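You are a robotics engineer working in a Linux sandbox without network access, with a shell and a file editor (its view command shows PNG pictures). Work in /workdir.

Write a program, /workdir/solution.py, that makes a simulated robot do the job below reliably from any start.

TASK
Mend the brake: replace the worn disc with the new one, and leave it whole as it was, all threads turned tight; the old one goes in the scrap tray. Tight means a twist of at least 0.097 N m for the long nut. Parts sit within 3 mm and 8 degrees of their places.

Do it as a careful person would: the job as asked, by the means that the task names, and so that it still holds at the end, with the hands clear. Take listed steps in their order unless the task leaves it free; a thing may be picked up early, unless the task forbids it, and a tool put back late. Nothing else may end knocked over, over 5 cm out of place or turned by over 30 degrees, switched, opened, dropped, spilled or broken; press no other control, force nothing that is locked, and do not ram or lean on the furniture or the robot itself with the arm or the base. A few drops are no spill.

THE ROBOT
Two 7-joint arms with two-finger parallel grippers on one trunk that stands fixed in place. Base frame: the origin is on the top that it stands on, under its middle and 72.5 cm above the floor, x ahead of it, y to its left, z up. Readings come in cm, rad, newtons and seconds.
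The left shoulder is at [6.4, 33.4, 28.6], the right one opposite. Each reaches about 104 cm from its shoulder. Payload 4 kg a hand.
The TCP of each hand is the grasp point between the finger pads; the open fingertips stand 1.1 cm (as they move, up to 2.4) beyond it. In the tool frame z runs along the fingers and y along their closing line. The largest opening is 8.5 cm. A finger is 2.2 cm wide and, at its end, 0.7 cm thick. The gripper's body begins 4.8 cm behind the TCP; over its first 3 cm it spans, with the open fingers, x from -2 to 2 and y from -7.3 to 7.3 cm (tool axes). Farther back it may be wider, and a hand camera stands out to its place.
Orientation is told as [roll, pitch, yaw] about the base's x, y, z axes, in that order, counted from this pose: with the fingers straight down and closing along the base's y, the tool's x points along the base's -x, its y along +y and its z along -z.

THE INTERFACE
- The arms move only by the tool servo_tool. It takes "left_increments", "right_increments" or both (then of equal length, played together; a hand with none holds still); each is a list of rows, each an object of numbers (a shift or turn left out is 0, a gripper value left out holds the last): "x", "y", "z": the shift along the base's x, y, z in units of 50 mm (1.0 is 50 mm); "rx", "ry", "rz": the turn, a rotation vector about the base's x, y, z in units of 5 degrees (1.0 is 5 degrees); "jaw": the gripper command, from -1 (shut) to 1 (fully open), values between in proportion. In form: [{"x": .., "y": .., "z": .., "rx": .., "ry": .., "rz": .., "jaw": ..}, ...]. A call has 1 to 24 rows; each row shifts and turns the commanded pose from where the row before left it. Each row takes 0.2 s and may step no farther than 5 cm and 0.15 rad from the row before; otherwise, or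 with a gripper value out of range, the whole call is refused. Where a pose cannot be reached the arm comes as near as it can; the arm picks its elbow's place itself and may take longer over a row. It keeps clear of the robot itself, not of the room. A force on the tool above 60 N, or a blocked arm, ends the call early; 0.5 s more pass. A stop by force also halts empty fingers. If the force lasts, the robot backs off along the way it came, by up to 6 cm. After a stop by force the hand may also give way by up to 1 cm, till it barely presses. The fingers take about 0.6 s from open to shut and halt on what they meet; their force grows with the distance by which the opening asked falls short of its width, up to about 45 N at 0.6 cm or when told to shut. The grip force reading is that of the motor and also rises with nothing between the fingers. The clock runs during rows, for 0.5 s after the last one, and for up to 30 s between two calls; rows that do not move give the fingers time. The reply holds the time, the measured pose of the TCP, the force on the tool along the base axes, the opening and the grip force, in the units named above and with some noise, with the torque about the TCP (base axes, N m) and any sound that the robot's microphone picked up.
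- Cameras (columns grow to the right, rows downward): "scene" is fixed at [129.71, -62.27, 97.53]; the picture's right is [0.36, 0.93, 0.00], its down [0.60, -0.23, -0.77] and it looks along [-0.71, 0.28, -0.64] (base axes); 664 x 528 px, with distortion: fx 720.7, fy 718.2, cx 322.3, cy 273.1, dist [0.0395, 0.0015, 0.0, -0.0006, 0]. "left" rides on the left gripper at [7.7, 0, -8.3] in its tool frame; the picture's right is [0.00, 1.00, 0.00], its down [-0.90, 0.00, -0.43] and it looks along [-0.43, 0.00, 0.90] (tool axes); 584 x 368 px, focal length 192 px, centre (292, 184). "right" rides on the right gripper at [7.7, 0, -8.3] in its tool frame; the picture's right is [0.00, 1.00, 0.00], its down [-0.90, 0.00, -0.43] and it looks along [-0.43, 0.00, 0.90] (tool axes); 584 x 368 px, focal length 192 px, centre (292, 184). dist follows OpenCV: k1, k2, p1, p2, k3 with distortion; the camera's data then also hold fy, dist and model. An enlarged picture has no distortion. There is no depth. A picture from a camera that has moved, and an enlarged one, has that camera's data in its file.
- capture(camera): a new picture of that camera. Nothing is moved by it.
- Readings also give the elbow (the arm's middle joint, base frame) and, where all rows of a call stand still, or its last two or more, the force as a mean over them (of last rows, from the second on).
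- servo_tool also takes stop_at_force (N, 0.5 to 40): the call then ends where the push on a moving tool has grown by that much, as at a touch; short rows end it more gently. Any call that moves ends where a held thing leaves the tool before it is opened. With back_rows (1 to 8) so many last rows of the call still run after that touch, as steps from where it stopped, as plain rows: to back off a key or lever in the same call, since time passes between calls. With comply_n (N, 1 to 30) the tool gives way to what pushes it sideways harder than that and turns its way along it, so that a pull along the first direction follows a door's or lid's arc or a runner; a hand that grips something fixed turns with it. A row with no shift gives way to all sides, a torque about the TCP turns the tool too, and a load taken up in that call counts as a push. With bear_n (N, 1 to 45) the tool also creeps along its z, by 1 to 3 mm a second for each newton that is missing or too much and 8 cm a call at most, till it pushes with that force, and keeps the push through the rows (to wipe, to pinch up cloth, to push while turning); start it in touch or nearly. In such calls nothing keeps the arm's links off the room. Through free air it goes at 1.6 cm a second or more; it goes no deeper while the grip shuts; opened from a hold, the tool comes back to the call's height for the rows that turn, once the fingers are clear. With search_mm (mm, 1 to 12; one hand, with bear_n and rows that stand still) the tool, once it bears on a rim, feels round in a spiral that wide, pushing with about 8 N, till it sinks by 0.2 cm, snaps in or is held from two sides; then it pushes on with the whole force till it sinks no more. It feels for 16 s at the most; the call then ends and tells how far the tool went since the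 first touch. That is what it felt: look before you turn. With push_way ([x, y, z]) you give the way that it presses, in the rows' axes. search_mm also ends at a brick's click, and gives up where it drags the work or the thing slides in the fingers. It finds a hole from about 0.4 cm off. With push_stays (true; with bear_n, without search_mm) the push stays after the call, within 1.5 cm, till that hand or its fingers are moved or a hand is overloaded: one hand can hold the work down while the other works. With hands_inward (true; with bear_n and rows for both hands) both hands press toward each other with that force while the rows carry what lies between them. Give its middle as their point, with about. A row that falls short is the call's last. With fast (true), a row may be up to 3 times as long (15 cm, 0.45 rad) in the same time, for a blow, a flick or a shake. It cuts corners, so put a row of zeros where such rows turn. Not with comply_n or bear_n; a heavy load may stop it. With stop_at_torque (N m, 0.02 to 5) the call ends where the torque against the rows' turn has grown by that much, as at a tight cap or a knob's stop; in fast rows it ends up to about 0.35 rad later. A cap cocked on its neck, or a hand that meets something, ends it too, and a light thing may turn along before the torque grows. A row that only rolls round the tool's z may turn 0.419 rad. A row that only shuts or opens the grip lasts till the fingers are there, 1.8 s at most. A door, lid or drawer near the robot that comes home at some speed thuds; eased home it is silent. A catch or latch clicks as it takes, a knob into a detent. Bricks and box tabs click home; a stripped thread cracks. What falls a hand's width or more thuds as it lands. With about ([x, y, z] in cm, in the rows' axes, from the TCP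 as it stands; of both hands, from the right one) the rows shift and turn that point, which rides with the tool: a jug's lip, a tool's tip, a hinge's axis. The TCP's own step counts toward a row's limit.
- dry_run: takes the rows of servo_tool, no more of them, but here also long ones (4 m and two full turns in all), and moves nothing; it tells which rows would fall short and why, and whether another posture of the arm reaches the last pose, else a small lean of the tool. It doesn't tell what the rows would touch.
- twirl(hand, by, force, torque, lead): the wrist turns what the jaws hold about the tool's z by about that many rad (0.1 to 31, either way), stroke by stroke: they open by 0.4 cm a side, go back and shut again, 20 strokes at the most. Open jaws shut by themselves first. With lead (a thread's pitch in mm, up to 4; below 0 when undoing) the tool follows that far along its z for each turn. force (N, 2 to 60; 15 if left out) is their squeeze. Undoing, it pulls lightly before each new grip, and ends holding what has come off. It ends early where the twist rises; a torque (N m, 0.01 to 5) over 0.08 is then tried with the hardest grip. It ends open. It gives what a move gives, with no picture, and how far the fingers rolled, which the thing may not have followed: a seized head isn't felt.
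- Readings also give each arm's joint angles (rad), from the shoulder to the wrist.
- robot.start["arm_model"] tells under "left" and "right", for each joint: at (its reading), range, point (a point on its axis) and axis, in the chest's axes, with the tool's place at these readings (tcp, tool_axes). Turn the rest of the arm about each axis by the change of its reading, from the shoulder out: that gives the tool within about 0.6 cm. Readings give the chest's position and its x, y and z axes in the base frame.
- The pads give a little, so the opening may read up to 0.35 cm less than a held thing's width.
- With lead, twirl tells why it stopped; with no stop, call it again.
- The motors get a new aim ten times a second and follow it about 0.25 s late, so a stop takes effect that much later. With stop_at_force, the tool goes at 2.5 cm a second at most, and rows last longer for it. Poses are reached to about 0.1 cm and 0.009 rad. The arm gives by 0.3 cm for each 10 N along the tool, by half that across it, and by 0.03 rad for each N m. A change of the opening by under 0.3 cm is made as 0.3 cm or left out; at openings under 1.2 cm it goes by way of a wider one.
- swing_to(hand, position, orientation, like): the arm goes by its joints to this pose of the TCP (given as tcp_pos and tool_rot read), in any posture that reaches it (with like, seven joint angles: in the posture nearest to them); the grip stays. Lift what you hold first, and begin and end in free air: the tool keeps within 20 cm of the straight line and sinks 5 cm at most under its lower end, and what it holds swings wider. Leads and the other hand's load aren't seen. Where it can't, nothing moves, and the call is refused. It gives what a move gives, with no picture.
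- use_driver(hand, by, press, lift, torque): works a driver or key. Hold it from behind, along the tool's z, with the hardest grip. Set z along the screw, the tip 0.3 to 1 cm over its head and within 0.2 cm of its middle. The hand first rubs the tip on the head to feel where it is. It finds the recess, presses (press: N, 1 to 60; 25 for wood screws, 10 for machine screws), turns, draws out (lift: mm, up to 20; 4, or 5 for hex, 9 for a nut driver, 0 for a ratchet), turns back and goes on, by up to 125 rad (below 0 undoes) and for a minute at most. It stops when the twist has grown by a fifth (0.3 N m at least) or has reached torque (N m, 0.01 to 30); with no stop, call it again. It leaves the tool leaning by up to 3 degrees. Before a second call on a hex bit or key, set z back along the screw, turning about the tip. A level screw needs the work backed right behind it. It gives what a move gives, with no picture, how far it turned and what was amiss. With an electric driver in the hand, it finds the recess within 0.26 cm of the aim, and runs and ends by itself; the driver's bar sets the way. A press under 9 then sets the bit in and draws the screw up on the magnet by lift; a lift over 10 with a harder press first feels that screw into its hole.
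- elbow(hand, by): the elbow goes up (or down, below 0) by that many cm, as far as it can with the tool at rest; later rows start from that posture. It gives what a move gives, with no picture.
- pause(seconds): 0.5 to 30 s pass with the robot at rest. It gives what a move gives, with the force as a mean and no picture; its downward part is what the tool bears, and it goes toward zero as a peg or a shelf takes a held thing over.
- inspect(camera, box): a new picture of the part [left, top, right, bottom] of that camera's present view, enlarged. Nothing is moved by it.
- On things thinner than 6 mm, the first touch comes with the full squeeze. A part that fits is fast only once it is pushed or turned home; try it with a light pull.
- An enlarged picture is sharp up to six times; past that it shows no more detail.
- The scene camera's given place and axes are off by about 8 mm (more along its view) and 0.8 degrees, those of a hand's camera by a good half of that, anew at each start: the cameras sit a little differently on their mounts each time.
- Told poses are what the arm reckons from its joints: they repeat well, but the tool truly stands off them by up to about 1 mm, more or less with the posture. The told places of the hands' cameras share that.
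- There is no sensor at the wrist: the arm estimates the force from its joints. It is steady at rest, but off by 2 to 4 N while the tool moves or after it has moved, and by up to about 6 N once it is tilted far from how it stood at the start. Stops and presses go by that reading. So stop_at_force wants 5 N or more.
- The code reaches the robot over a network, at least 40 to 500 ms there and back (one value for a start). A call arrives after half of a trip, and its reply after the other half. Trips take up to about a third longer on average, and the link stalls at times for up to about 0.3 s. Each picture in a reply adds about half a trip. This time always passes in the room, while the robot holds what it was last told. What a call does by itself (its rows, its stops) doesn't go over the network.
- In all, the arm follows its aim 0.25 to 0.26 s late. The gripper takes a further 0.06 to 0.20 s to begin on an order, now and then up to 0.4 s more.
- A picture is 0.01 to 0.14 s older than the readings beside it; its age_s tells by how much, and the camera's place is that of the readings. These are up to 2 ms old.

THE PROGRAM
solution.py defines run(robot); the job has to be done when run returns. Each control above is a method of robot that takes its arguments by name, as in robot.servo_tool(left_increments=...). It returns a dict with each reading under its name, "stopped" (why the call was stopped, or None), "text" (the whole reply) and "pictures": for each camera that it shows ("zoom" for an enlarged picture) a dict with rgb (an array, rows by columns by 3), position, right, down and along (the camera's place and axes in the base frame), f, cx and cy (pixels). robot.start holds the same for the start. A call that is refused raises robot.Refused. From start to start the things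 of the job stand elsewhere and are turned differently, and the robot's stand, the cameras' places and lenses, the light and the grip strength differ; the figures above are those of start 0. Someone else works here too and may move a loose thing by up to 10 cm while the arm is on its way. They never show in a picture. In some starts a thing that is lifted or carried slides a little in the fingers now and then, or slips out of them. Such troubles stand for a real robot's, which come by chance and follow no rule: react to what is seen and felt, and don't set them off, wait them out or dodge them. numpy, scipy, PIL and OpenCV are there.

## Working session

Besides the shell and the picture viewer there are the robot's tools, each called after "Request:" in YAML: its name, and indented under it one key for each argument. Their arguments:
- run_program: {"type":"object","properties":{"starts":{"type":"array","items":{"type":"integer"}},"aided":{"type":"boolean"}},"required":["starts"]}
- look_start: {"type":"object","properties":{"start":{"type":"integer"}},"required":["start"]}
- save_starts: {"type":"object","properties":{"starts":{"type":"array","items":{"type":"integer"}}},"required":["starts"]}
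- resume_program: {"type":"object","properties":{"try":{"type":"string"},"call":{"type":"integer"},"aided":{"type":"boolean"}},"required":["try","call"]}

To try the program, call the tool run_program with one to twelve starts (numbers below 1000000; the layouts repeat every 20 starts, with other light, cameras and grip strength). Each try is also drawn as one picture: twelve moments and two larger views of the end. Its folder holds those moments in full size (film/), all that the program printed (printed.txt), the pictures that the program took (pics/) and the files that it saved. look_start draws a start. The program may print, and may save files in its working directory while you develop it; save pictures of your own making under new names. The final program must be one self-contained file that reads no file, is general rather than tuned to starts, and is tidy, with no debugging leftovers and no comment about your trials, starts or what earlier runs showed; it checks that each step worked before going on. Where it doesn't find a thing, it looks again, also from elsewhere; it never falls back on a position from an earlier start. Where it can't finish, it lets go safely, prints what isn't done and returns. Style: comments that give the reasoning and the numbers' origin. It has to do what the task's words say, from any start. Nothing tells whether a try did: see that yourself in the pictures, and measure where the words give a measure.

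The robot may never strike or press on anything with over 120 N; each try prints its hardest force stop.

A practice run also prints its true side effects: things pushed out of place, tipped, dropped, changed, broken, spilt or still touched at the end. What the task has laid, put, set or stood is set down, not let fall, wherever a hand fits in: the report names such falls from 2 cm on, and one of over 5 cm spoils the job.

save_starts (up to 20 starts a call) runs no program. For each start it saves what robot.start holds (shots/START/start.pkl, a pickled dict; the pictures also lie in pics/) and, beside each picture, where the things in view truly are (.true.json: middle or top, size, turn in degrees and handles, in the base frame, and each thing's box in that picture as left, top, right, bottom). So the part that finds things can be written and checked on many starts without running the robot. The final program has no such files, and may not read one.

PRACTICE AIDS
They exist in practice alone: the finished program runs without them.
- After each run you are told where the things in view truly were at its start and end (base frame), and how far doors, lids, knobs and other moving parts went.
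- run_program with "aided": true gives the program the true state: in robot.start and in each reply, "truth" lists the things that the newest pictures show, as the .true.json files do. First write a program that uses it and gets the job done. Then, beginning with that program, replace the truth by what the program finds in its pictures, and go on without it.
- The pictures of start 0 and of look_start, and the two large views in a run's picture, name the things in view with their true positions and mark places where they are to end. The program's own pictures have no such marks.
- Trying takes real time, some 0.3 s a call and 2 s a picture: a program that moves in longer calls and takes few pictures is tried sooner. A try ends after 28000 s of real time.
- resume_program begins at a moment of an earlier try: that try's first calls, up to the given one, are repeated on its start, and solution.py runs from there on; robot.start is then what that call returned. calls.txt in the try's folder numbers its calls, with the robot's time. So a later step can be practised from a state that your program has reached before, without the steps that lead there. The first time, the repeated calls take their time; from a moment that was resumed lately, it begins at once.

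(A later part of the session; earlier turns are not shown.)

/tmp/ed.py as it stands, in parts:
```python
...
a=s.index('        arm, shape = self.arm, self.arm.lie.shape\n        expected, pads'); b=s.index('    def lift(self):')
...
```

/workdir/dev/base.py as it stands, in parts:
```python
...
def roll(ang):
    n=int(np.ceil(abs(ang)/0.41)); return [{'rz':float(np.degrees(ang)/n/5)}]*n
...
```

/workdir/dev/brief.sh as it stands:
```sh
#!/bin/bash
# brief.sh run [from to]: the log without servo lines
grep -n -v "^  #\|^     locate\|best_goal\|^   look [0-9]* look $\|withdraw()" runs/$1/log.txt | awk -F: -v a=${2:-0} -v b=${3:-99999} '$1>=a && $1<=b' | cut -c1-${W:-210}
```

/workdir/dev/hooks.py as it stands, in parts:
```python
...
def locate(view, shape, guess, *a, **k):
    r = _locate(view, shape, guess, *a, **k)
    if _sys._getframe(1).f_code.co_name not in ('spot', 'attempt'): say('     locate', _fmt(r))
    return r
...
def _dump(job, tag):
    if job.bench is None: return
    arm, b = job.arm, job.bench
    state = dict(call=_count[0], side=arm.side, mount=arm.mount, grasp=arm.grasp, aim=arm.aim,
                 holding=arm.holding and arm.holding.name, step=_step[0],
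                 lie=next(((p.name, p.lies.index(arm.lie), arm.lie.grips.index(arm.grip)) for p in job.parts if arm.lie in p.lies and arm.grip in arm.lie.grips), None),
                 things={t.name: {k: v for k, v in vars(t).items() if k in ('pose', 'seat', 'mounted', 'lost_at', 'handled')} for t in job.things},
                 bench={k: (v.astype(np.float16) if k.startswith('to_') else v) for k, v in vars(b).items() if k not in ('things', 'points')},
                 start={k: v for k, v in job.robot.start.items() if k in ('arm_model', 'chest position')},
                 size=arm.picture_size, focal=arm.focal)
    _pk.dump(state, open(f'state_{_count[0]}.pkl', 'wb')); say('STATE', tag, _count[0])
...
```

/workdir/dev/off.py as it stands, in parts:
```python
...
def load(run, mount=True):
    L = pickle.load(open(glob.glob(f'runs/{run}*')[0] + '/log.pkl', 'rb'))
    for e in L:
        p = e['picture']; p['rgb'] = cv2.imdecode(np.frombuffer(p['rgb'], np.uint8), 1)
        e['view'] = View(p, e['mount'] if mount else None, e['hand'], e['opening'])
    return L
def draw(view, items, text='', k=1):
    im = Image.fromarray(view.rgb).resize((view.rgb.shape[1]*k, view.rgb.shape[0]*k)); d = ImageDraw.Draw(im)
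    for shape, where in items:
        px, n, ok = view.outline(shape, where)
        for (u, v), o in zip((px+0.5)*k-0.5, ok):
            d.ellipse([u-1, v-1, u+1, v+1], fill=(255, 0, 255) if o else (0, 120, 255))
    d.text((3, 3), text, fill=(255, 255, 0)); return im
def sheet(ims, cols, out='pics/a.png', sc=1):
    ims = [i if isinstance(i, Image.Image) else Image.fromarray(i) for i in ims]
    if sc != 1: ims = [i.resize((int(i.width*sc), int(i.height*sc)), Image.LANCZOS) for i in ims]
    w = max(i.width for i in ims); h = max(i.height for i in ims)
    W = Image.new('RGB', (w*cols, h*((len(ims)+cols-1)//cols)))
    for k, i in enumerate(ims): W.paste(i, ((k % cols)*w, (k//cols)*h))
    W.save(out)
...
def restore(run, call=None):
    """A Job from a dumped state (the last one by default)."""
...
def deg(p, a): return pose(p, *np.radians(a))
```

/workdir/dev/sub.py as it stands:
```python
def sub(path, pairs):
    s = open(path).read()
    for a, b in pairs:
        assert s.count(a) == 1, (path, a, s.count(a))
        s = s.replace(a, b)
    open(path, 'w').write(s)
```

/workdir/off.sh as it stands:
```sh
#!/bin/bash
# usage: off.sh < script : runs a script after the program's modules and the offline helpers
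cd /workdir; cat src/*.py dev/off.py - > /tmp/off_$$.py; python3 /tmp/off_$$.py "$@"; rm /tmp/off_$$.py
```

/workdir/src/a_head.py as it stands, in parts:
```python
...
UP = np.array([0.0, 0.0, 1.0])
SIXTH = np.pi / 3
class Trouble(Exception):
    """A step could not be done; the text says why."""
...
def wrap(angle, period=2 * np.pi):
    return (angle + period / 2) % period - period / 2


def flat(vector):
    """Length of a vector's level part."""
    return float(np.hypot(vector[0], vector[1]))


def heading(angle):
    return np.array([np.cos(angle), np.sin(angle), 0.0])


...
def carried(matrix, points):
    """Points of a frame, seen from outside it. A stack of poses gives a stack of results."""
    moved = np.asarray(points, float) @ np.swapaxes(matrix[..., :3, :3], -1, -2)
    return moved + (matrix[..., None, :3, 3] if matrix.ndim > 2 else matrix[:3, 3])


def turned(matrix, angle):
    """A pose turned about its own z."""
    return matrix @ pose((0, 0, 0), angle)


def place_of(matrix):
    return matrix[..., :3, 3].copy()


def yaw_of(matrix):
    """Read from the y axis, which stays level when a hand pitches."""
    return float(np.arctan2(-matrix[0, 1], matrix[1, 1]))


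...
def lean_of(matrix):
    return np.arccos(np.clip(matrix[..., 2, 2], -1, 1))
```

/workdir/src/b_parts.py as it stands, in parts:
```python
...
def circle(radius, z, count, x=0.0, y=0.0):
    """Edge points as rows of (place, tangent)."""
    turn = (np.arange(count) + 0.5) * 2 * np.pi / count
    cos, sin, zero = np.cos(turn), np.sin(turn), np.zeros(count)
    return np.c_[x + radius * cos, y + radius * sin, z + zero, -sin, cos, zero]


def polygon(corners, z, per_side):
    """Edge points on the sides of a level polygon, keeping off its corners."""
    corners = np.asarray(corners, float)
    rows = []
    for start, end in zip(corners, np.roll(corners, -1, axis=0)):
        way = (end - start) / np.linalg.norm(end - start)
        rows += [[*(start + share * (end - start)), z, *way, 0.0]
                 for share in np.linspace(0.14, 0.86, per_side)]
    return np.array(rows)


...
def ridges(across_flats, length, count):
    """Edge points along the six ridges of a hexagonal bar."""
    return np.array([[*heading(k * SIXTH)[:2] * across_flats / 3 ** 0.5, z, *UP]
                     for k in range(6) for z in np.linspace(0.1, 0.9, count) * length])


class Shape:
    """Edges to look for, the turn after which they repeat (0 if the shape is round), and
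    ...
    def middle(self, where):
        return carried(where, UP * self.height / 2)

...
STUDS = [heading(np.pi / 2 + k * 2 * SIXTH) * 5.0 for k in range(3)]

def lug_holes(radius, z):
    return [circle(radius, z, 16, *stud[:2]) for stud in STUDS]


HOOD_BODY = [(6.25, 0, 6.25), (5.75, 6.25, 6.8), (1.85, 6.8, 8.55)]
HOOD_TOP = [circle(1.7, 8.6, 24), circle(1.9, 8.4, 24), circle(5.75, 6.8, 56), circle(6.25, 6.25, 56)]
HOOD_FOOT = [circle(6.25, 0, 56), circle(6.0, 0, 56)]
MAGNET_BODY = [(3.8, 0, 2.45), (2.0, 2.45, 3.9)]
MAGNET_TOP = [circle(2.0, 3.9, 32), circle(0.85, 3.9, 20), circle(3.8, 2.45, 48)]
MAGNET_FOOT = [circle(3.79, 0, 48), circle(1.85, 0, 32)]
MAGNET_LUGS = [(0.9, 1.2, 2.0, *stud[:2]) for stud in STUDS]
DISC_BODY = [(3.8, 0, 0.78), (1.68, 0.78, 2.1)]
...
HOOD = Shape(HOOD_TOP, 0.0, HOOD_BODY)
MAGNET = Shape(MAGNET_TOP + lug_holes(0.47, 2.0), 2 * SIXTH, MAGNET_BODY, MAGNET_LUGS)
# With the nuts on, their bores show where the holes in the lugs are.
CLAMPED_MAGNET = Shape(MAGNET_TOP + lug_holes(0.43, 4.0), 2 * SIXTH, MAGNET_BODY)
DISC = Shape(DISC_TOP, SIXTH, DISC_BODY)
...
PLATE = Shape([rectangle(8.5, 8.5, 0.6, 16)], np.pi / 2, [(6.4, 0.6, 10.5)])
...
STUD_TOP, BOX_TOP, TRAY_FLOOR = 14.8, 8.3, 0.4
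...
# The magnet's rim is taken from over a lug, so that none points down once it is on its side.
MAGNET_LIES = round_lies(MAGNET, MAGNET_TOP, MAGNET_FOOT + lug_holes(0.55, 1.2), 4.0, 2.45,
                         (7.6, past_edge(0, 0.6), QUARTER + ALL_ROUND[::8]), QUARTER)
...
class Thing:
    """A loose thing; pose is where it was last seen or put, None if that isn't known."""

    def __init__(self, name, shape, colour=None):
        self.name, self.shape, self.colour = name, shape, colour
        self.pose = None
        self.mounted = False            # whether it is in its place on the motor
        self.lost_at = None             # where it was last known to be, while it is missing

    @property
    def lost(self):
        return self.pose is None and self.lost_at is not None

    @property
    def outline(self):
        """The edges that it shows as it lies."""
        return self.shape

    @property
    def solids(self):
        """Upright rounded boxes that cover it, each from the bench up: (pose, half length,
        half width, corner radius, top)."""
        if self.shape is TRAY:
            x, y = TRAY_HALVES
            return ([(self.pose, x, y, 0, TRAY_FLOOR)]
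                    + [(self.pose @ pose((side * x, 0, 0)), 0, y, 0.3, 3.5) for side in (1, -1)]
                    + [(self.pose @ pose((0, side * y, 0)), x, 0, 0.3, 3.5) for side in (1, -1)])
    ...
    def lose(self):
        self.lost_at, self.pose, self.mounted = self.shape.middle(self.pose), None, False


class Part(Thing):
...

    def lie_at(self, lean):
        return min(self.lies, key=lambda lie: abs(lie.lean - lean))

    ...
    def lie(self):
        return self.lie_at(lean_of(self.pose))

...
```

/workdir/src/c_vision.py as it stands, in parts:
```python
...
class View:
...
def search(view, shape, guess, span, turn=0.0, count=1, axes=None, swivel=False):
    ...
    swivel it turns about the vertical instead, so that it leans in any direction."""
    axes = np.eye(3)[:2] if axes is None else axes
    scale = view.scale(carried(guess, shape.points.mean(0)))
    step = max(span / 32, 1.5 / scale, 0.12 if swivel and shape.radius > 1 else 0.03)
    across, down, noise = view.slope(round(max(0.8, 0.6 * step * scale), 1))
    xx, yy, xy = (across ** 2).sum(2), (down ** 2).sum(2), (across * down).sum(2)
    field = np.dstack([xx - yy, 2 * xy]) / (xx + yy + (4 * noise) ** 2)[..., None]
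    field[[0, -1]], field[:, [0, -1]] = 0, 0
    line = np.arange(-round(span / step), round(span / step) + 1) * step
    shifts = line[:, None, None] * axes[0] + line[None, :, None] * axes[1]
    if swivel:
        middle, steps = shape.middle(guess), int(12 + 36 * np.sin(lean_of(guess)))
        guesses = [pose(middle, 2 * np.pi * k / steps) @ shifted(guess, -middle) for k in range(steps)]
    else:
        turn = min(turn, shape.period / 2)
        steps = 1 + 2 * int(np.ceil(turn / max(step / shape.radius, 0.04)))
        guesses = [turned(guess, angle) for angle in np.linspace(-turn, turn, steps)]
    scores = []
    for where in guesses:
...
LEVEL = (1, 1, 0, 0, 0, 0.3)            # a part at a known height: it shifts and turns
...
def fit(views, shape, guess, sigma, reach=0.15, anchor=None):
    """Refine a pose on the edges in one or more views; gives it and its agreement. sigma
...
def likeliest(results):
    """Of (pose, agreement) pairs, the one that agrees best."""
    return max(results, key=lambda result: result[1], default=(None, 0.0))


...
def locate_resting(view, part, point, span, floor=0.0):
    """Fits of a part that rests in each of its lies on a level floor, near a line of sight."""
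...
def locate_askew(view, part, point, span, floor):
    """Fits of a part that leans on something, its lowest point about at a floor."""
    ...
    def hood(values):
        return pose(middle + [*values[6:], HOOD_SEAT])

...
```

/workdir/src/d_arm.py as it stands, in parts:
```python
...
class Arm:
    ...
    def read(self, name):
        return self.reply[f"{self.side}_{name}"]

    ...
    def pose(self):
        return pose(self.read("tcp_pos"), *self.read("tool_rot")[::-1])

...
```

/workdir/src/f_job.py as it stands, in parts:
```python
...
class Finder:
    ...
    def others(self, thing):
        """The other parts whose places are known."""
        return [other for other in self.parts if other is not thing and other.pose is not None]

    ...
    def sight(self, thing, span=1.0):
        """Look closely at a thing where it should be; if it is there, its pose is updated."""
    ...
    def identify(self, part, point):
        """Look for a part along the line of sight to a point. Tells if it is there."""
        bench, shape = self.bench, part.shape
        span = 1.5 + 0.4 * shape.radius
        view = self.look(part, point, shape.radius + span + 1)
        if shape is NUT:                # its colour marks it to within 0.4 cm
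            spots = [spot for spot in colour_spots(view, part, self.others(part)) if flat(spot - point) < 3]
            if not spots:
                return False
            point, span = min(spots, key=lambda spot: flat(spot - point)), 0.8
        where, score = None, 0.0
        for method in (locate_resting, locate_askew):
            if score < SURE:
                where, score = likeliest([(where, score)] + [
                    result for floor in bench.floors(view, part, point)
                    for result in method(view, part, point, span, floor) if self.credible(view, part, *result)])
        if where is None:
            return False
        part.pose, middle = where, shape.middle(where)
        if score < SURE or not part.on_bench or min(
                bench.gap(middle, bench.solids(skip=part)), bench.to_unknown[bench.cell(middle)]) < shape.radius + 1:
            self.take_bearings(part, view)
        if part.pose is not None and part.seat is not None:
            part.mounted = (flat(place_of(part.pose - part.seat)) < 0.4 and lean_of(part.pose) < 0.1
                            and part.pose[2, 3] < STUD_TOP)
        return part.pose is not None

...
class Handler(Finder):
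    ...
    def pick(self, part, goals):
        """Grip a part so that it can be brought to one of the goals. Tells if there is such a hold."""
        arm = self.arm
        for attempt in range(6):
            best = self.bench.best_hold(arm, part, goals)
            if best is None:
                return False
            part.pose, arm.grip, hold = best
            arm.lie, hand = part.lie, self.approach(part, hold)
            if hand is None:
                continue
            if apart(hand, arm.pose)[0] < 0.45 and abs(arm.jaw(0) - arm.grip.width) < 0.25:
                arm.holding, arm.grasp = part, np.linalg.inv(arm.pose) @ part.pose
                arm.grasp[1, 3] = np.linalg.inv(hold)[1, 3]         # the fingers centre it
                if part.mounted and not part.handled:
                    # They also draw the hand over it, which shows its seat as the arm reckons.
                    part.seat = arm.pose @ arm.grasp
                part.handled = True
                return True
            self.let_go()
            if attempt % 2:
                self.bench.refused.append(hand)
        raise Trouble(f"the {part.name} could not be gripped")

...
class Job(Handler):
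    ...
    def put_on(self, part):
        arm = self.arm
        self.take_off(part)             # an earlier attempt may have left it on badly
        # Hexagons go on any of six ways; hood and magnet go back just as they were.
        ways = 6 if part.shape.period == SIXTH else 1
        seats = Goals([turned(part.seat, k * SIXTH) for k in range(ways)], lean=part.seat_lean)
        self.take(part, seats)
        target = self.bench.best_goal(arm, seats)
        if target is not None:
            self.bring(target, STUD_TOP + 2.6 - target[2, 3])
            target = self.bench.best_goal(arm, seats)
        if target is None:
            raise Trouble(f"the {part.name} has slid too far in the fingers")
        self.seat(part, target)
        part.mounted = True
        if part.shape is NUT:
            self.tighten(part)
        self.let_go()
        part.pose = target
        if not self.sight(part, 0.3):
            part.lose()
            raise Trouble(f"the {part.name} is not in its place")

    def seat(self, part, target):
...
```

View /workdir/pics/a.png

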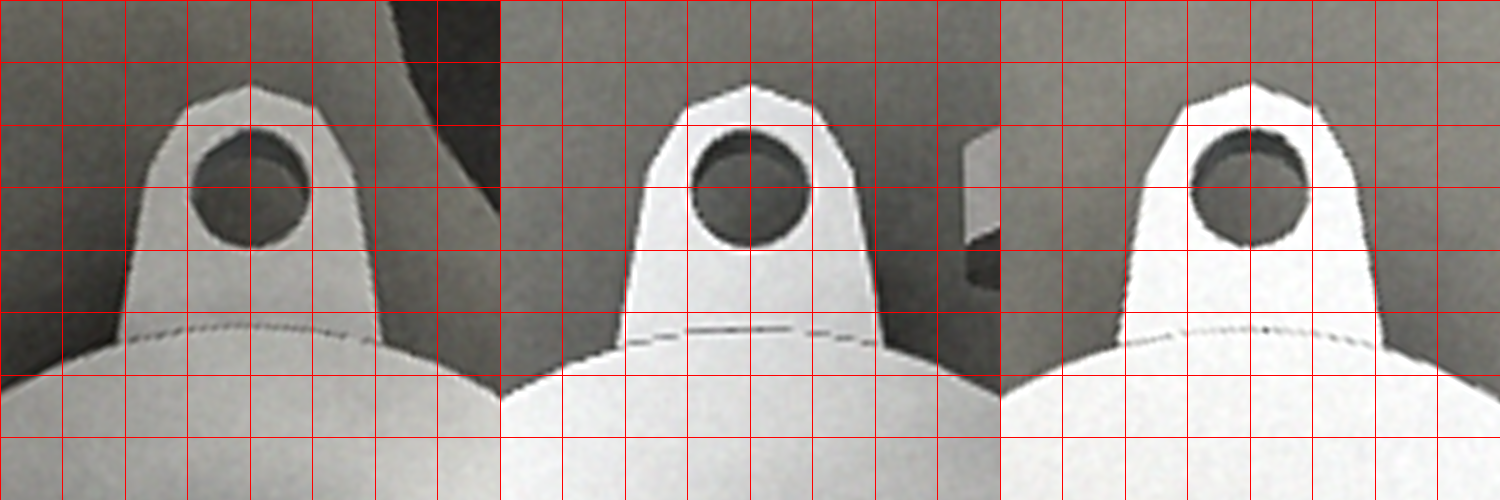

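```bash
cd /workdir && PYTHONDONTWRITEBYTECODE=1 PYTHONPATH=dev python3 - <<'E'
from sub import sub
sub('src/b_parts.py', [
('''def lug_holes(radius, z):
    return [circle(radius, z, 16, *stud[:2]) for stud in STUDS]
''', '''def lug_holes(radius, z):
    return [circle(radius, z, 16, *stud[:2]) for stud in STUDS]


def lug_rims(z):
    """The outlines of the magnet's lugs, open where they join its body."""
    corners = [(1.06, 3.75, 0), (0.83, 5.1, 0), (0.52, 5.65, 0), (0, 5.82, 0),
               (-0.52, 5.65, 0), (-0.83, 5.1, 0), (-1.06, 3.75, 0)]
    return [polygon(carried(pose((0, 0, 0), k * 2 * SIXTH), corners)[:, :2], z, 4)[:-4] for k in range(3)]
'''),
('''MAGNET_TOP = [circle(2.0, 3.9, 32), circle(0.85, 3.9, 20), circle(3.8, 2.45, 48)]
MAGNET_FOOT = [circle(3.79, 0, 48), circle(1.85, 0, 32)]
''', '''MAGNET_TOP = [circle(2.0, 3.9, 32), circle(0.85, 3.9, 20), circle(3.8, 2.45, 48), *lug_rims(2.0)]
MAGNET_FOOT = [circle(3.79, 0, 48), circle(1.85, 0, 32), *lug_rims(1.2), *lug_holes(0.55, 1.2)]
'''),
('MAGNET_FOOT + lug_holes(0.55, 1.2), 4.0', 'MAGNET_FOOT, 4.0'),
('''        self.lost_at = None             # where it was last known to be, while it is missing
''', '''        self.lost_at, self.lost_yaw = None, 0.0     # how it last stood, while it is missing
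'''),
('''        self.lost_at, self.pose, self.mounted = self.shape.middle(self.pose), None, False
''', '''        self.lost_at, self.lost_yaw = self.shape.middle(self.pose), yaw_of(self.pose)
        self.pose, self.mounted = None, False
'''),
('''    def lie_at(self, lean):
''', '''    def found(self):
        """Draw the conclusions from a pose that a search has given."""
        if not self.lie.lean:       # of the turns that look alike, the nearest to its last one holds
            turn, period = self.lost_yaw - yaw_of(self.pose), self.shape.period
            self.pose = turned(self.pose, turn - wrap(turn, period) if period else turn)
        self.mounted = (self.seat is not None and flat(place_of(self.pose - self.seat)) < 0.4
                        and lean_of(self.pose) < 0.1 and self.pose[2, 3] < STUD_TOP)

    def lie_at(self, lean):
'''),
('''    @property
    def on_bench(self):
''', '''    @property
    def in_place(self):
        """Whether it is within the task's 3 mm and 8 degrees. A nut may end at any turn."""
        turn = (wrap(yaw_of(self.pose) - yaw_of(self.seat), self.shape.period)
                if self.shape in (MAGNET, DISC) else 0.0)
        return flat(place_of(self.pose - self.seat)) < 0.3 and abs(turn) < np.radians(8)

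    @property
    def on_bench(self):
'''),
])
sub('src/f_job.py', [
('''        if part.pose is not None and part.seat is not None:
            part.mounted = (flat(place_of(part.pose - part.seat)) < 0.4 and lean_of(part.pose) < 0.1
                            and part.pose[2, 3] < STUD_TOP)
''', '''        if part.pose is not None:
            part.found()
'''),
('''                    part.seat = arm.pose @ arm.grasp
''', '''                    part.seat = pose(place_of(arm.pose @ arm.grasp), yaw_of(part.seat))
'''),
('''        if not self.sight(part, 0.3):
            part.lose()
            raise Trouble(f"the {part.name} is not in its place")
''', '''        if not (self.sight(part, 0.3) and part.in_place):
            part.lose()
            raise Trouble(f"the {part.name} is not in its place")
'''),
])
E
sed -i "s/'lost_at', 'handled')/'lost_at', 'lost_yaw', 'handled')/" dev/hooks.py
cat > dev/magnet_check.py <<'E'
import re
# every close look at the magnet in some runs, fitted again
for d in sorted(glob.glob('runs/032_start*') + glob.glob('runs/025_start*')):
    lines = open(d + '/log.txt').read().split('\n'); L = load(d.split('/')[1])
    out = []; step = ''
    for i, l in enumerate(lines):
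        if l.startswith('STEP'): step = l
        m = re.match(r'   look (\d+) (look|uncover)', l)
        if m and ('magnet' in step or (m.group(2) == 'uncover' and 'nut 1' in step)) and lines[i+1].startswith('     locate ('):
            g = re.match(r'     locate \(\[(.*?)\]@\[(.*?)\],(.*)\)', lines[i+1]); p, a = eval(g.group(1)), eval(g.group(2))
            shape = CLAMPED_MAGNET if m.group(2) == 'uncover' else MAGNET
            v = L[int(m.group(1))]['view']
            w, s = locate(v, shape, deg(p, (a[0] + 25, 0, 0)), 0.3)
            out.append(f"{'M' if p[2] > 5 else 'b'} {np.degrees(wrap(yaw_of(w), 2*SIXTH)):.1f}({np.degrees(wrap(np.radians(a[0]), 2*SIXTH)):.1f}) {s:.2f}({g.group(3)})")
    print(d[5:], ' | '.join(out), flush=True)
E
./off.sh < dev/magnet_check.py
```

```text
025_start100 M -0.0(0.0) 0.75(0.92) | M -0.0(-0.1) 0.79(0.82) | b -31.0(-31.0) 0.91(0.88) | b -31.0(-31.0) 0.90(0.89) | M -0.6(-0.6) 0.75(0.75)
025_start101 M 0.1(0.2) 0.73(0.86) | M 0.1(0.0) 0.78(0.79) | b 45.6(45.6) 0.83(0.76) | b 45.6(45.6) 0.87(0.82) | M 0.2(0.2) 0.76(0.74)
025_start102 M -0.0(0.0) 0.66(0.74) | M 0.0(0.1) 0.76(0.77) | b 45.4(45.4) 0.82(0.76) | b 45.4(45.4) 0.80(0.74) | M 0.7(0.6) 0.76(0.75)
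025_start103 M 0.1(0.0) 0.71(0.79) | M 0.1(0.1) 0.74(0.74) | b 45.5(45.5) 0.86(0.81) | b 45.5(45.5) 0.85(0.81) | M 0.7(0.6) 0.74(0.73)
025_start106 M 0.4(0.3) 0.75(0.83) | M 0.4(0.4) 0.72(0.72) | b -0.6(-0.6) 0.87(0.83) | b -0.6(-0.5) 0.88(0.86) | M -0.1(0.0) 0.72(0.70)
025_start107 M -0.1(-0.1) 0.68(0.76) | M 0.0(0.0) 0.73(0.74) | b -1.1(-1.1) 0.81(0.74) | b -1.1(-1.1) 0.83(0.76) | M -0.5(-0.4) 0.70(0.71)
025_start108 M 0.0(0.0) 0.71(0.82) | M 0.1(0.1) 0.76(0.74) | b -14.5(-14.5) 0.92(0.91) | b -14.5(-14.5) 0.92(0.87) | M 0.0(0.1) 0.79(0.79)
025_start109 M 0.0(-0.1) 0.68(0.80) | M -0.0(0.0) 0.74(0.76) | b 16.2(16.2) 0.86(0.82) | b 16.2(16.2) 0.85(0.82) | M 0.8(0.8) 0.74(0.74)
025_start111 M -30.1(-30.2) 0.75(0.84) | M -30.0(-29.6) 0.77(0.77) | b 46.1(46.0) 0.74(0.70) | b 46.2(46.1) 0.82(0.81) | b 58.7(58.7) 0.74(0.71) | M -30.3(-29.9) 0.72(0.72)
025_start114 M 0.2(0.3) 0.70(0.76) | M 0.2(0.1) 0.75(0.73) | b 15.8(15.8) 0.90(0.87) | b 15.7(15.7) 0.89(0.84) | M 0.7(0.6) 0.77(0.75)
025_start115 M -30.1(-30.2) 0.81(0.88) | M -30.1(-30.0) 0.79(0.80) | b 45.8(45.7) 0.89(0.86) | b 45.8(45.8) 0.84(0.81) | M -30.1(-30.1) 0.79(0.76)
025_start117 M -30.0(-30.1) 0.77(0.84) | M -29.9(-29.9) 0.80(0.80) | b 44.6(44.6) 0.90(0.86) | b 44.6(44.6) 0.92(0.90) | M -30.5(-30.4) 0.82(0.78)
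032_start1000 M 0.1(-0.1) 0.77(0.87) | M 0.0(0.0) 0.75(0.74) | b -30.7(-30.7) 0.89(0.84) | b -30.7(-30.7) 0.87(0.82) | M -0.4(-0.4) 0.78(0.78)
032_start1001 M 0.0(0.1) 0.68(0.77) | M 0.1(0.0) 0.71(0.71) | b 45.4(45.4) 0.89(0.84) | b 45.4(45.4) 0.89(0.86) | M 0.7(0.7) 0.76(0.76)
032_start1002 M 0.1(-0.1) 0.65(0.72) | M 0.1(0.1) 0.78(0.80) | b 45.5(45.5) 0.76(0.68) | b 45.4(45.4) 0.94(0.94) | b 35.5(35.5) 0.94(0.92) | b 35.5(35.7) 0.75(0.76) | M -0.5(-0.5) 0.77(0.78)
032_start1003 M -0.1(-0.2) 0.65(0.78) | M -0.1(-0.2) 0.70(0.69) | b 46.4(46.4) 0.81(0.76) | b 46.4(46.4) 0.82(0.75) | M 0.1(0.2) 0.70(0.69)
032_start1004 M 0.2(0.0) 0.63(0.76) | M 0.1(0.2) 0.70(0.66) | b 15.1(15.1) 0.88(0.84) | b 15.1(15.2) 0.89(0.87) | M -0.0(0.0) 0.68(0.67)
032_start1005 M -0.1(0.0) 0.69(0.76) | M -0.1(0.0) 0.75(0.74) | b 48.0(48.0) 0.85(0.80) | b 48.0(48.0) 0.86(0.77) | M 0.7(0.6) 0.72(0.72)
032_start1006 M 0.0(0.0) 0.75(0.82) | M 0.1(0.1) 0.75(0.76) | b -0.4(-0.4) 0.88(0.83) | b -0.4(-0.4) 0.86(0.80) | M -0.3(-0.3) 0.78(0.80)
032_start1007 M -0.2(-0.3) 0.75(0.86) | M -0.1(-0.1) 0.79(0.80) | b -0.4(-0.4) 0.91(0.88) | b -0.4(-0.4) 0.92(0.89) | M -0.8(-0.8) 0.76(0.75)
032_start1008 M 0.1(0.2) 0.70(0.81) | M 0.0(0.0) 0.73(0.70) | b -13.2(-13.3) 0.88(0.81) | b -13.3(-13.3) 0.88(0.83) | M 0.9(0.8) 0.71(0.68)
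032_start1011 M -30.0(-30.0) 0.77(0.83) | M -30.1(-58.4) 0.80(0.63) | M -30.1(-58.9) 0.82(0.74) | b 59.0(59.0) 0.96(0.95) | b 59.0(59.0) 0.96(0.97) | M -58.3(-58.3) 0.79(0.74)
032_start1015 M -29.9(-30.0) 0.71(0.76) | M -30.0(-29.9) 0.76(0.74) | b 15.6(15.5) 0.80(0.75) | b 15.5(15.5) 0.86(0.81) | M -29.1(-44.6) 0.79(0.67)
032_start1017 M -30.3(-30.3) 0.71(0.76) | M -30.3(-30.3) 0.82(0.82) | b 40.9(40.9) 0.89(0.84) | b 40.9(40.9) 0.89(0.86) | M -30.6(-30.5) 0.79(0.74)
```

```bash
cd /workdir && ./off.sh <<'E'
import re
ROUND = MAGNET_TOP[:3]
shapes = dict(old=Shape(ROUND + lug_holes(0.43, 4.0), 2*SIXTH, MAGNET_BODY), new=CLAMPED_MAGNET,
  flank=Shape(ROUND + lug_holes(0.43, 4.0) + [r[[0,1,2,3,-4,-3,-2,-1]] for r in lug_rims(2.0)], 2*SIXTH, MAGNET_BODY))
res = {k: [] for k in shapes}
for d in sorted(glob.glob('runs/032_start*') + glob.glob('runs/025_start*') + glob.glob('runs/029_start*')):
    lines = open(d + '/log.txt').read().split('\n'); L = load(d.split('/')[1])
    i = next((i for i, l in enumerate(lines) if re.match(r'   look (\d+) uncover', l)), None)
    if i is None: continue
    g = re.match(r'     locate \(\[(.*?)\]@\[(.*?)\],(.*)\)', lines[i+1]); p, a = eval(g.group(1)), eval(g.group(2))
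    v = L[int(lines[i].split()[1])]['view']
    for k, sh in shapes.items():
        w, s = locate(v, sh, deg(p, (a[0], 0, 0)), 0.3)
        wrong = max(fit([v], sh, turned(w, np.radians(t)), LEVEL, 0.1)[1] for t in range(12, 110, 6))
        res[k].append((s, s - wrong))
for k, r in res.items(): r = np.array(r); print(k, len(r), 'min/mean agreement', r[:,0].min().round(2), r[:,0].mean().round(2), 'margin', r[:,1].min().round(2), r[:,1].mean().round(2))
job = restore('029_start137', 168)
L = load('029_start137')
job.hood.pose = pose((10.5,-17.4,0))
for k, fl in ((50,0),(54,0),(57,0),(45,12.5)):
    v = L[k]['view']; v.screens = [(PLATE, job.bench.plate)] + [(o.shape, o.pose) for o in job.others(job.magnet)]
    pt = L[k]['point']
    print(k, [(int(np.degrees(lean_of(w))), round(s,2)) for (w, s) in locate_askew(v, job.magnet, pt, 1.5+0.4*MAGNET.radius, fl)])
L = load('030_start113')
for k in (1, 13):
    v = L[k]['view']; print(k, [(int(np.degrees(lean_of(w))), round(s,2)) for (w, s) in locate_resting(v, job.magnet, L[k]['point'], 3.8)])
E
```

```text
old 36 min/mean agreement 0.7 0.81 margin 0.11 0.18
new 36 min/mean agreement 0.63 0.72 margin 0.18 0.25
flank 36 min/mean agreement 0.7 0.8 margin 0.19 0.24
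50 [(11, 0.34), (26, 0.3), (60, 0.72), (121, 0.54), (156, 0.32)]
54 [(18, 0.27), (30, 0.28), (60, 0.74), (118, 0.46), (147, 0.24)]
57 [(14, 0.28), (31, 0.25), (60, 0.73), (120, 0.44), (165, 0.39)]
45 [(12, 0.89), (20, 0.32), (53, 0.26), (131, 0.42), (163, 0.34)]
1 [(0, 0.31), (89, 0.31), (179, 0.91)]
13 [(0, 0.23), (89, 0.5), (179, 0.23)]
```

```bash
cd /workdir && PYTHONDONTWRITEBYTECODE=1 PYTHONPATH=dev python3 - <<'E'
from sub import sub
sub('src/b_parts.py', [
('''def lug_rims(z):
    """The outlines of the magnet's lugs, open where they join its body."""
    corners = [(1.06, 3.75, 0), (0.83, 5.1, 0), (0.52, 5.65, 0), (0, 5.82, 0),
               (-0.52, 5.65, 0), (-0.83, 5.1, 0), (-1.06, 3.75, 0)]
    return [polygon(carried(pose((0, 0, 0), k * 2 * SIXTH), corners)[:, :2], z, 4)[:-4] for k in range(3)]
''', '''def lug_flanks(z):
    """These show the magnet's turn even while the studs hide the holes."""
    return [line(*carried(pose(UP * z, k * 2 * SIXTH), [(side * 1.06, 3.75, 0), (side * 0.83, 5.1, 0)]), 6)
            for k in range(3) for side in (1, -1)]
'''),
('*lug_rims(2.0)', '*lug_flanks(2.0)'), ('*lug_rims(1.2)', '*lug_flanks(1.2)'),
('''def polygon(corners, z, per_side):
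    """Edge points on the sides of a level polygon, keeping off its corners."""
    corners = np.asarray(corners, float)
    rows = []
    for start, end in zip(corners, np.roll(corners, -1, axis=0)):
        way = (end - start) / np.linalg.norm(end - start)
        rows += [[*(start + share * (end - start)), z, *way, 0.0]
                 for share in np.linspace(0.14, 0.86, per_side)]
    return np.array(rows)
''', '''def line(start, end, count):
    """Edge points on a straight edge, keeping off its ends."""
    way = (end - start) / np.linalg.norm(end - start)
    return np.array([[*(start + share * (end - start)), *way] for share in np.linspace(0.14, 0.86, count)])


def polygon(corners, z, per_side):
    corners = np.array([(x, y, z) for x, y in corners])
    return np.vstack([line(start, end, per_side) for start, end in zip(corners, np.roll(corners, -1, axis=0))])
'''),
('''    return np.array([[*heading(k * SIXTH)[:2] * across_flats / 3 ** 0.5, z, *UP]
                     for k in range(6) for z in np.linspace(0.1, 0.9, count) * length])
''', '''    feet = [heading(k * SIXTH) * across_flats / 3 ** 0.5 for k in range(6)]
    return np.vstack([line(foot, foot + UP * length, count) for foot in feet])
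'''),
])
sub('src/c_vision.py', [('''    line = np.arange(-round(span / step), round(span / step) + 1) * step
    shifts = line[:, None, None] * axes[0] + line[None, :, None] * axes[1]
''', '''    offsets = np.arange(-round(span / step), round(span / step) + 1) * step
    shifts = offsets[:, None, None] * axes[0] + offsets[None, :, None] * axes[1]
''')])
E
./off.sh < dev/magnet_check.py; ./off.sh <<'E'
job = restore('029_start137', 168)
L = load('029_start137')
job.hood.pose = pose((10.5,-17.4,0))
for k, fl in ((50,0),(54,0),(57,0),(45,12.5)):
    v = L[k]['view']; v.screens = [(PLATE, job.bench.plate)] + [(o.shape, o.pose) for o in job.others(job.magnet)]
    pt = L[k]['point']
    print(k, [(int(np.degrees(lean_of(w))), round(s,2)) for (w, s) in locate_askew(v, job.magnet, pt, 1.5+0.4*MAGNET.radius, fl)])
L = load('030_start113'); ims=[]
for k in (1, 13, 14):
    v = L[k]['view']; res = list(locate_resting(v, job.magnet, L[k]['point'], 3.8)); print(k, [(int(np.degrees(lean_of(w))), round(s,2)) for (w, s) in res])
    w, s = likeliest(res); ims.append(draw(v, [(job.magnet.lie_at(lean_of(w)).shape, w)], f'{s:.2f}'))
sheet(ims, 2)
E
grep -A1 "look 1[34] " runs/030_start113/log.txt | cut -c1-200
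```

```text
025_start100 M 0.0(0.0) 0.88(0.92) | M -0.0(-0.1) 0.82(0.82) | b -31.0(-31.0) 0.91(0.88) | b -31.0(-31.0) 0.89(0.89) | M -0.6(-0.6) 0.75(0.75)
025_start101 M 0.1(0.2) 0.82(0.86) | M 0.0(0.0) 0.83(0.79) | b 45.6(45.6) 0.79(0.76) | b 45.6(45.6) 0.86(0.82) | M 0.2(0.2) 0.79(0.74)
025_start102 M -0.1(0.0) 0.73(0.74) | M 0.0(0.1) 0.79(0.77) | b 45.4(45.4) 0.80(0.76) | b 45.4(45.4) 0.80(0.74) | M 0.6(0.6) 0.74(0.75)
025_start103 M 0.1(0.0) 0.75(0.79) | M 0.1(0.1) 0.75(0.74) | b 45.4(45.5) 0.84(0.81) | b 45.5(45.5) 0.82(0.81) | M 0.7(0.6) 0.76(0.73)
025_start106 M 0.4(0.3) 0.83(0.83) | M 0.5(0.4) 0.75(0.72) | b -0.6(-0.6) 0.85(0.83) | b -0.6(-0.5) 0.87(0.86) | M -0.1(0.0) 0.74(0.70)
025_start107 M -0.1(-0.1) 0.76(0.76) | M 0.0(0.0) 0.74(0.74) | b -1.1(-1.1) 0.78(0.74) | b -1.1(-1.1) 0.78(0.76) | M -0.5(-0.4) 0.73(0.71)
025_start108 M 0.0(0.0) 0.78(0.82) | M 0.1(0.1) 0.78(0.74) | b -14.5(-14.5) 0.91(0.91) | b -14.5(-14.5) 0.89(0.87) | M 0.1(0.1) 0.80(0.79)
025_start109 M -0.1(-0.1) 0.73(0.80) | M -0.0(0.0) 0.76(0.76) | b 16.2(16.2) 0.83(0.82) | b 16.2(16.2) 0.83(0.82) | M 0.8(0.8) 0.78(0.74)
025_start111 M -30.1(-30.2) 0.82(0.84) | M -29.9(-29.6) 0.79(0.77) | b 46.0(46.0) 0.75(0.70) | b 46.2(46.1) 0.82(0.81) | b 58.6(58.7) 0.75(0.71) | M -30.3(-29.9) 0.70(0.72)
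025_start114 M 0.2(0.3) 0.76(0.76) | M 0.1(0.1) 0.76(0.73) | b 15.8(15.8) 0.88(0.87) | b 15.7(15.7) 0.86(0.84) | M 0.7(0.6) 0.78(0.75)
025_start115 M -30.0(-30.2) 0.90(0.88) | M -30.1(-30.0) 0.83(0.80) | b 45.7(45.7) 0.86(0.86) | b 45.8(45.8) 0.82(0.81) | M -30.1(-30.1) 0.83(0.76)
025_start117 M -30.0(-30.1) 0.87(0.84) | M -30.0(-29.9) 0.83(0.80) | b 44.6(44.6) 0.89(0.86) | b 44.6(44.6) 0.91(0.90) | M -30.5(-30.4) 0.82(0.78)
032_start1000 M 0.0(-0.1) 0.83(0.87) | M 0.1(0.0) 0.77(0.74) | b -30.7(-30.7) 0.86(0.84) | b -30.7(-30.7) 0.85(0.82) | M -0.4(-0.4) 0.82(0.78)
032_start1001 M 0.0(0.1) 0.75(0.77) | M 0.0(0.0) 0.72(0.71) | b 45.4(45.4) 0.85(0.84) | b 45.4(45.4) 0.86(0.86) | M 0.7(0.7) 0.76(0.76)
032_start1002 M 0.0(-0.1) 0.72(0.72) | M 0.1(0.1) 0.80(0.80) | b 45.5(45.5) 0.71(0.68) | b 45.4(45.4) 0.94(0.94) | b 35.4(35.5) 0.93(0.92) | b 35.4(35.7) 0.81(0.76) | M -0.5(-0.5) 0.80(0.78)
032_start1003 M -0.2(-0.2) 0.72(0.78) | M -0.1(-0.2) 0.73(0.69) | b 46.4(46.4) 0.77(0.76) | b 46.4(46.4) 0.78(0.75) | M 0.1(0.2) 0.73(0.69)
032_start1004 M 0.1(0.0) 0.74(0.76) | M 0.1(0.2) 0.70(0.66) | b 15.1(15.1) 0.86(0.84) | b 15.1(15.2) 0.88(0.87) | M -0.0(0.0) 0.67(0.67)
032_start1005 M -0.1(0.0) 0.74(0.76) | M -0.1(0.0) 0.78(0.74) | b 48.0(48.0) 0.83(0.80) | b 48.0(48.0) 0.83(0.77) | M 0.7(0.6) 0.74(0.72)
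032_start1006 M 0.0(0.0) 0.80(0.82) | M 0.1(0.1) 0.79(0.76) | b -0.4(-0.4) 0.84(0.83) | b -0.4(-0.4) 0.85(0.80) | M -0.3(-0.3) 0.79(0.80)
032_start1007 M -0.2(-0.3) 0.84(0.86) | M -0.1(-0.1) 0.80(0.80) | b -0.3(-0.4) 0.90(0.88) | b -0.4(-0.4) 0.90(0.89) | M -0.8(-0.8) 0.78(0.75)
032_start1008 M 0.0(0.2) 0.80(0.81) | M 0.0(0.0) 0.75(0.70) | b -13.3(-13.3) 0.85(0.81) | b -13.3(-13.3) 0.85(0.83) | M 0.9(0.8) 0.70(0.68)
032_start1011 M -30.0(-30.0) 0.84(0.83) | M -30.1(-58.4) 0.75(0.63) | M -30.1(-58.9) 0.80(0.74) | b 59.0(59.0) 0.96(0.95) | b 59.0(59.0) 0.97(0.97) | M -58.2(-58.3) 0.78(0.74)
032_start1015 M -29.9(-30.0) 0.78(0.76) | M -30.0(-29.9) 0.77(0.74) | b 15.5(15.5) 0.78(0.75) | b 15.5(15.5) 0.85(0.81) | M -29.1(-44.6) 0.78(0.67)
032_start1017 M -30.3(-30.3) 0.78(0.76) | M -30.2(-30.3) 0.84(0.82) | b 40.9(40.9) 0.87(0.84) | b 40.9(40.9) 0.86(0.86) | M -30.6(-30.5) 0.79(0.74)
50 [(16, 0.36), (27, 0.3), (60, 0.75), (118, 0.54), (152, 0.38)]
54 [(17, 0.21), (28, 0.16), (60, 0.79), (121, 0.33), (156, 0.26)]
57 [(6, 0.39), (29, 0.25), (60, 0.77), (121, 0.52), (159, 0.42)]
45 [(12, 0.88), (27, 0.3), (60, 0.21), (130, 0.36), (158, 0.32)]
1 [(0, 0.37), (89, 0.2), (180, 0.91)]
13 [(0, 0.16), (89, 0.5), (180, 0.17)]
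14 [(0, 0.21), (89, 0.68), (180, 0.17)]
   look 13 look [('magnet', (36.3, -31.3, 3.2), 0.0, 90)]
     locate ([35.46,-33.27,3.8]@[-179.6,-0.1,90.0],0.72)
--
   look 14 look 
     locate ([35.61,-33.36,3.8]@[179.8,-0.1,90.0],0.80)
```

View /workdir/pics/a.png

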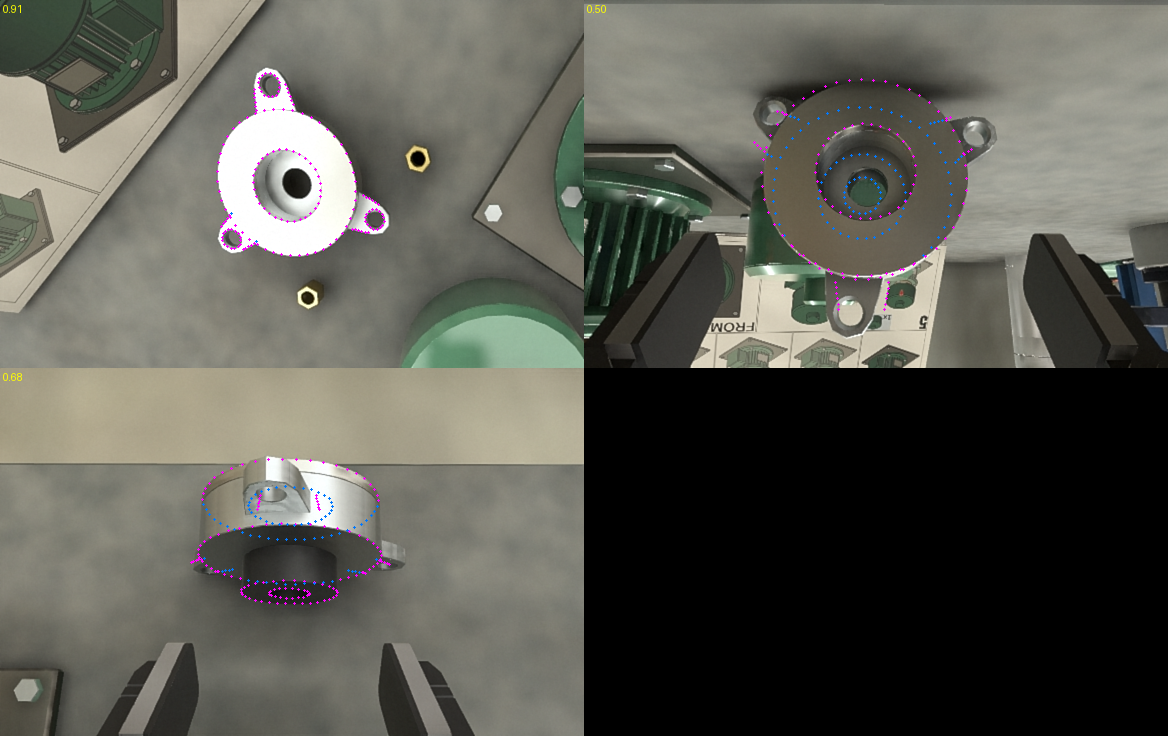

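```bash
cd /workdir && PYTHONDONTWRITEBYTECODE=1 PYTHONPATH=dev python3 - <<'E'
from sub import sub
sub('src/b_parts.py', [
('circle(3.8, 2.45, 48), *lug_flanks(2.0)]', 'circle(3.8, 2.45, 48)]'),
('MAGNET = Shape(MAGNET_TOP + lug_holes(0.47, 2.0),', 'MAGNET = Shape(MAGNET_TOP + lug_flanks(2.0) + lug_holes(0.47, 2.0),'),
('CLAMPED_MAGNET = Shape(MAGNET_TOP + lug_holes(0.43, 4.0),', 'CLAMPED_MAGNET = Shape(MAGNET_TOP + lug_flanks(2.0) + lug_holes(0.43, 4.0),'),
])
E
cat > dev/endviews.py <<'E'
# last close looks of a run's tries: the nuts on the magnet, and the hood
import sys
def endviews(prefix):
    ims = []
    for d in sorted(glob.glob(f'runs/{prefix}_start*')):
        L = load(d.split('/')[1]); looks = [e for e in L if e['where'] == 'look']
        im = Image.fromarray(L[-2]['view'].rgb); ImageDraw.Draw(im).text((3,3), d[5:], fill=(255,255,0)); ims.append(im)
    sheet(ims, 3)
E
for s in 1002 1008; do echo == $s; W=200 dev/brief.sh 032_start$s | grep -B6 -A14 "STATE recover" | cut -c1-200; done; grep -h "twirl<tighten" runs/032_start*/log.txt | sed 's/.*o[0-9.]* q\[[^]]*\]//' | sed 's/[0-9.-]*[0-9] rad/N rad/g' | cut -c1-140 | sort | uniq -c | sort -rn | head -20
```

```text
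== 1002
240: take_off(magnet) -> None 
241: best_hold(magnet) -> ([26.89,-22.0,-0.14]@[45.4,-0.2,0.1],.,[0.1,0.03,5.12]@[-165.0,-10.0,0.0]) 
249: pick(magnet) -> True 
251:   look 39 check_grasp 
252: check_grasp magnet 0.92/0.93 fit [-0.73,-0.0,-5.07]@[165.0,-9.5,2.5] was [-0.74,0.0,-5.1]@[164.7,-9.4,2.6] 
255: TROUBLE in put_on the magnet slipped out of the fingers
256:STATE recover 153
269: take_bearings(magnet) -> None [31.47,-20.04,0.06]@[35.5,-0.8,0.1]
270: identify(magnet) -> True [ 31.7 -19.9   2. ] [31.47,-20.04,0.06]@[35.5,-0.8,0.1] mounted False
271: hunt(magnet) -> None [31.47,-20.04,0.06]@[35.5,-0.8,0.1]
272: recover() -> None 
273: take_off(magnet) -> None 
274: best_hold(magnet) -> ([31.47,-20.04,0.06]@[35.5,-0.8,0.1],.,[0.0,0.0,4.97]@[-60.0,0.0,0.0]) 
283: pick(magnet) -> True 
285:   look 44 check_grasp 
286: check_grasp magnet 0.86/0.90 fit [0.09,0.05,-5.17]@[60.0,0.2,0.1] was [0.05,0.0,-5.02]@[60.2,-0.1,0.3] 
289:   look 45 check_grasp 
290: check_grasp magnet 0.88/0.89 fit [0.08,0.03,-5.16]@[60.0,0.2,0.2] was [0.05,-0.0,-5.02]@[60.2,-0.1,0.3] 
300: put_on(magnet) -> None 
301:STEP 9 fit the long nut 1
302:STATE step 178
== 1008
327:STEP 11 fit the long nut 3
328: take_off(long nut 3) -> None 
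329: best_hold(long nut 3) -> ([59.14,-20.35,0.0]@[-0.8,0.0,0.0],.,[0.0,0.0,3.25]@[180.0,0.0,0.0]) 
338: best_hold(long nut 3) -> ([59.13,-20.37,0.0]@[0.8,0.0,0.0],.,[0.0,0.0,3.25]@[180.0,0.0,0.0]) 
342: TROUBLE in pick the long nut 3 is not where it was
343: TROUBLE in put_on the long nut 3 is not where it was
344:STATE recover 207
350: identify(long nut 3) -> False [ 59.1 -20.4   1. ] None mounted False
354: identify(long nut 3) -> False [48.7 29.3  1. ] None mounted False
356: identify(long nut 3) -> False [42.2 32.6  1. ] None mounted False
358: identify(long nut 3) -> False [ 7.3 32.1  1. ] None mounted False
360: identify(long nut 3) -> False [ 3.9 31.9  1. ] None mounted False
364: identify(long nut 3) -> False [ 59.1 -20.4   1. ] None mounted False
367: identify(long nut 3) -> True [ 57. -13.   1.] [57.04,-13.01,0.0]@[0.8,0.0,0.0] mounted False
368: hunt(long nut 3) -> None [57.04,-13.01,0.0]@[0.8,0.0,0.0]
380: take_bearings(worn disc) -> None [72.16,-16.62,0.19]@[-3.1,0.1,0.1]
381: identify(worn disc) -> True [ 72.2 -16.6   1. ] [72.16,-16.62,0.19]@[-3.1,0.1,0.1] mounted False
382: hunt(worn disc) -> None [72.16,-16.62,0.19]@[-3.1,0.1,0.1]
383: recover() -> None 
384: take_off(long nut 3) -> None 
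385: best_hold(long nut 3) -> ([57.04,-13.01,0.0]@[0.8,0.0,0.0],.,[0.0,0.0,3.25]@[180.0,0.0,0.0]) 
     36   ['fingers rolled: 15.708', 'strokes: 6']
     13  the twist at the wrist rose to the torque asked for ['fingers rolled: 5.62', 'strokes: 4']
      9   ['fingers rolled: 16.057', 'strokes: 6']
      8   ['fingers rolled: 16.232', 'strokes: 6']
      7  the twist at the wrist rose to the torque asked for ['fingers rolled: 6.51', 'strokes: 5']
      4  the twist at the wrist rose to the torque asked for ['fingers rolled: 6.301', 'strokes: 5']
      4   ['fingers rolled: 15.882', 'strokes: 6']
      3   ['fingers rolled: 15.533', 'strokes: 6']
      2  the twist at the wrist rose to the torque asked for ['fingers rolled: 4.712', 'strokes: 4']
      2   ['fingers rolled: 16.93', 'strokes: 6']
      2   ['fingers rolled: 16.406', 'strokes: 6']
      2   ['fingers rolled: 12.566', 'strokes: 5']
      1  the twist at the wrist rose to the torque asked for ['fingers rolled: 8.762', 'strokes: 5']
      1  the twist at the wrist rose to the torque asked for ['fingers rolled: 8.308', 'strokes: 5']
      1  the twist at the wrist rose to the torque asked for ['fingers rolled: 7.418', 'strokes: 5']
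      1  the twist at the wrist rose to the torque asked for ['fingers rolled: 6.964', 'strokes: 5']
      1  the twist at the wrist rose to the torque asked for ['fingers rolled: 6.388', 'strokes: 4']
      1  the twist at the wrist rose to the torque asked for ['fingers rolled: 6.126', 'strokes: 5']
      1  the twist at the wrist rose to the torque asked for ['fingers rolled: 5.742', 'strokes: 4']
      1  the twist at the wrist rose to the torque asked for ['fingers rolled: 5.603', 'strokes: 4']
```

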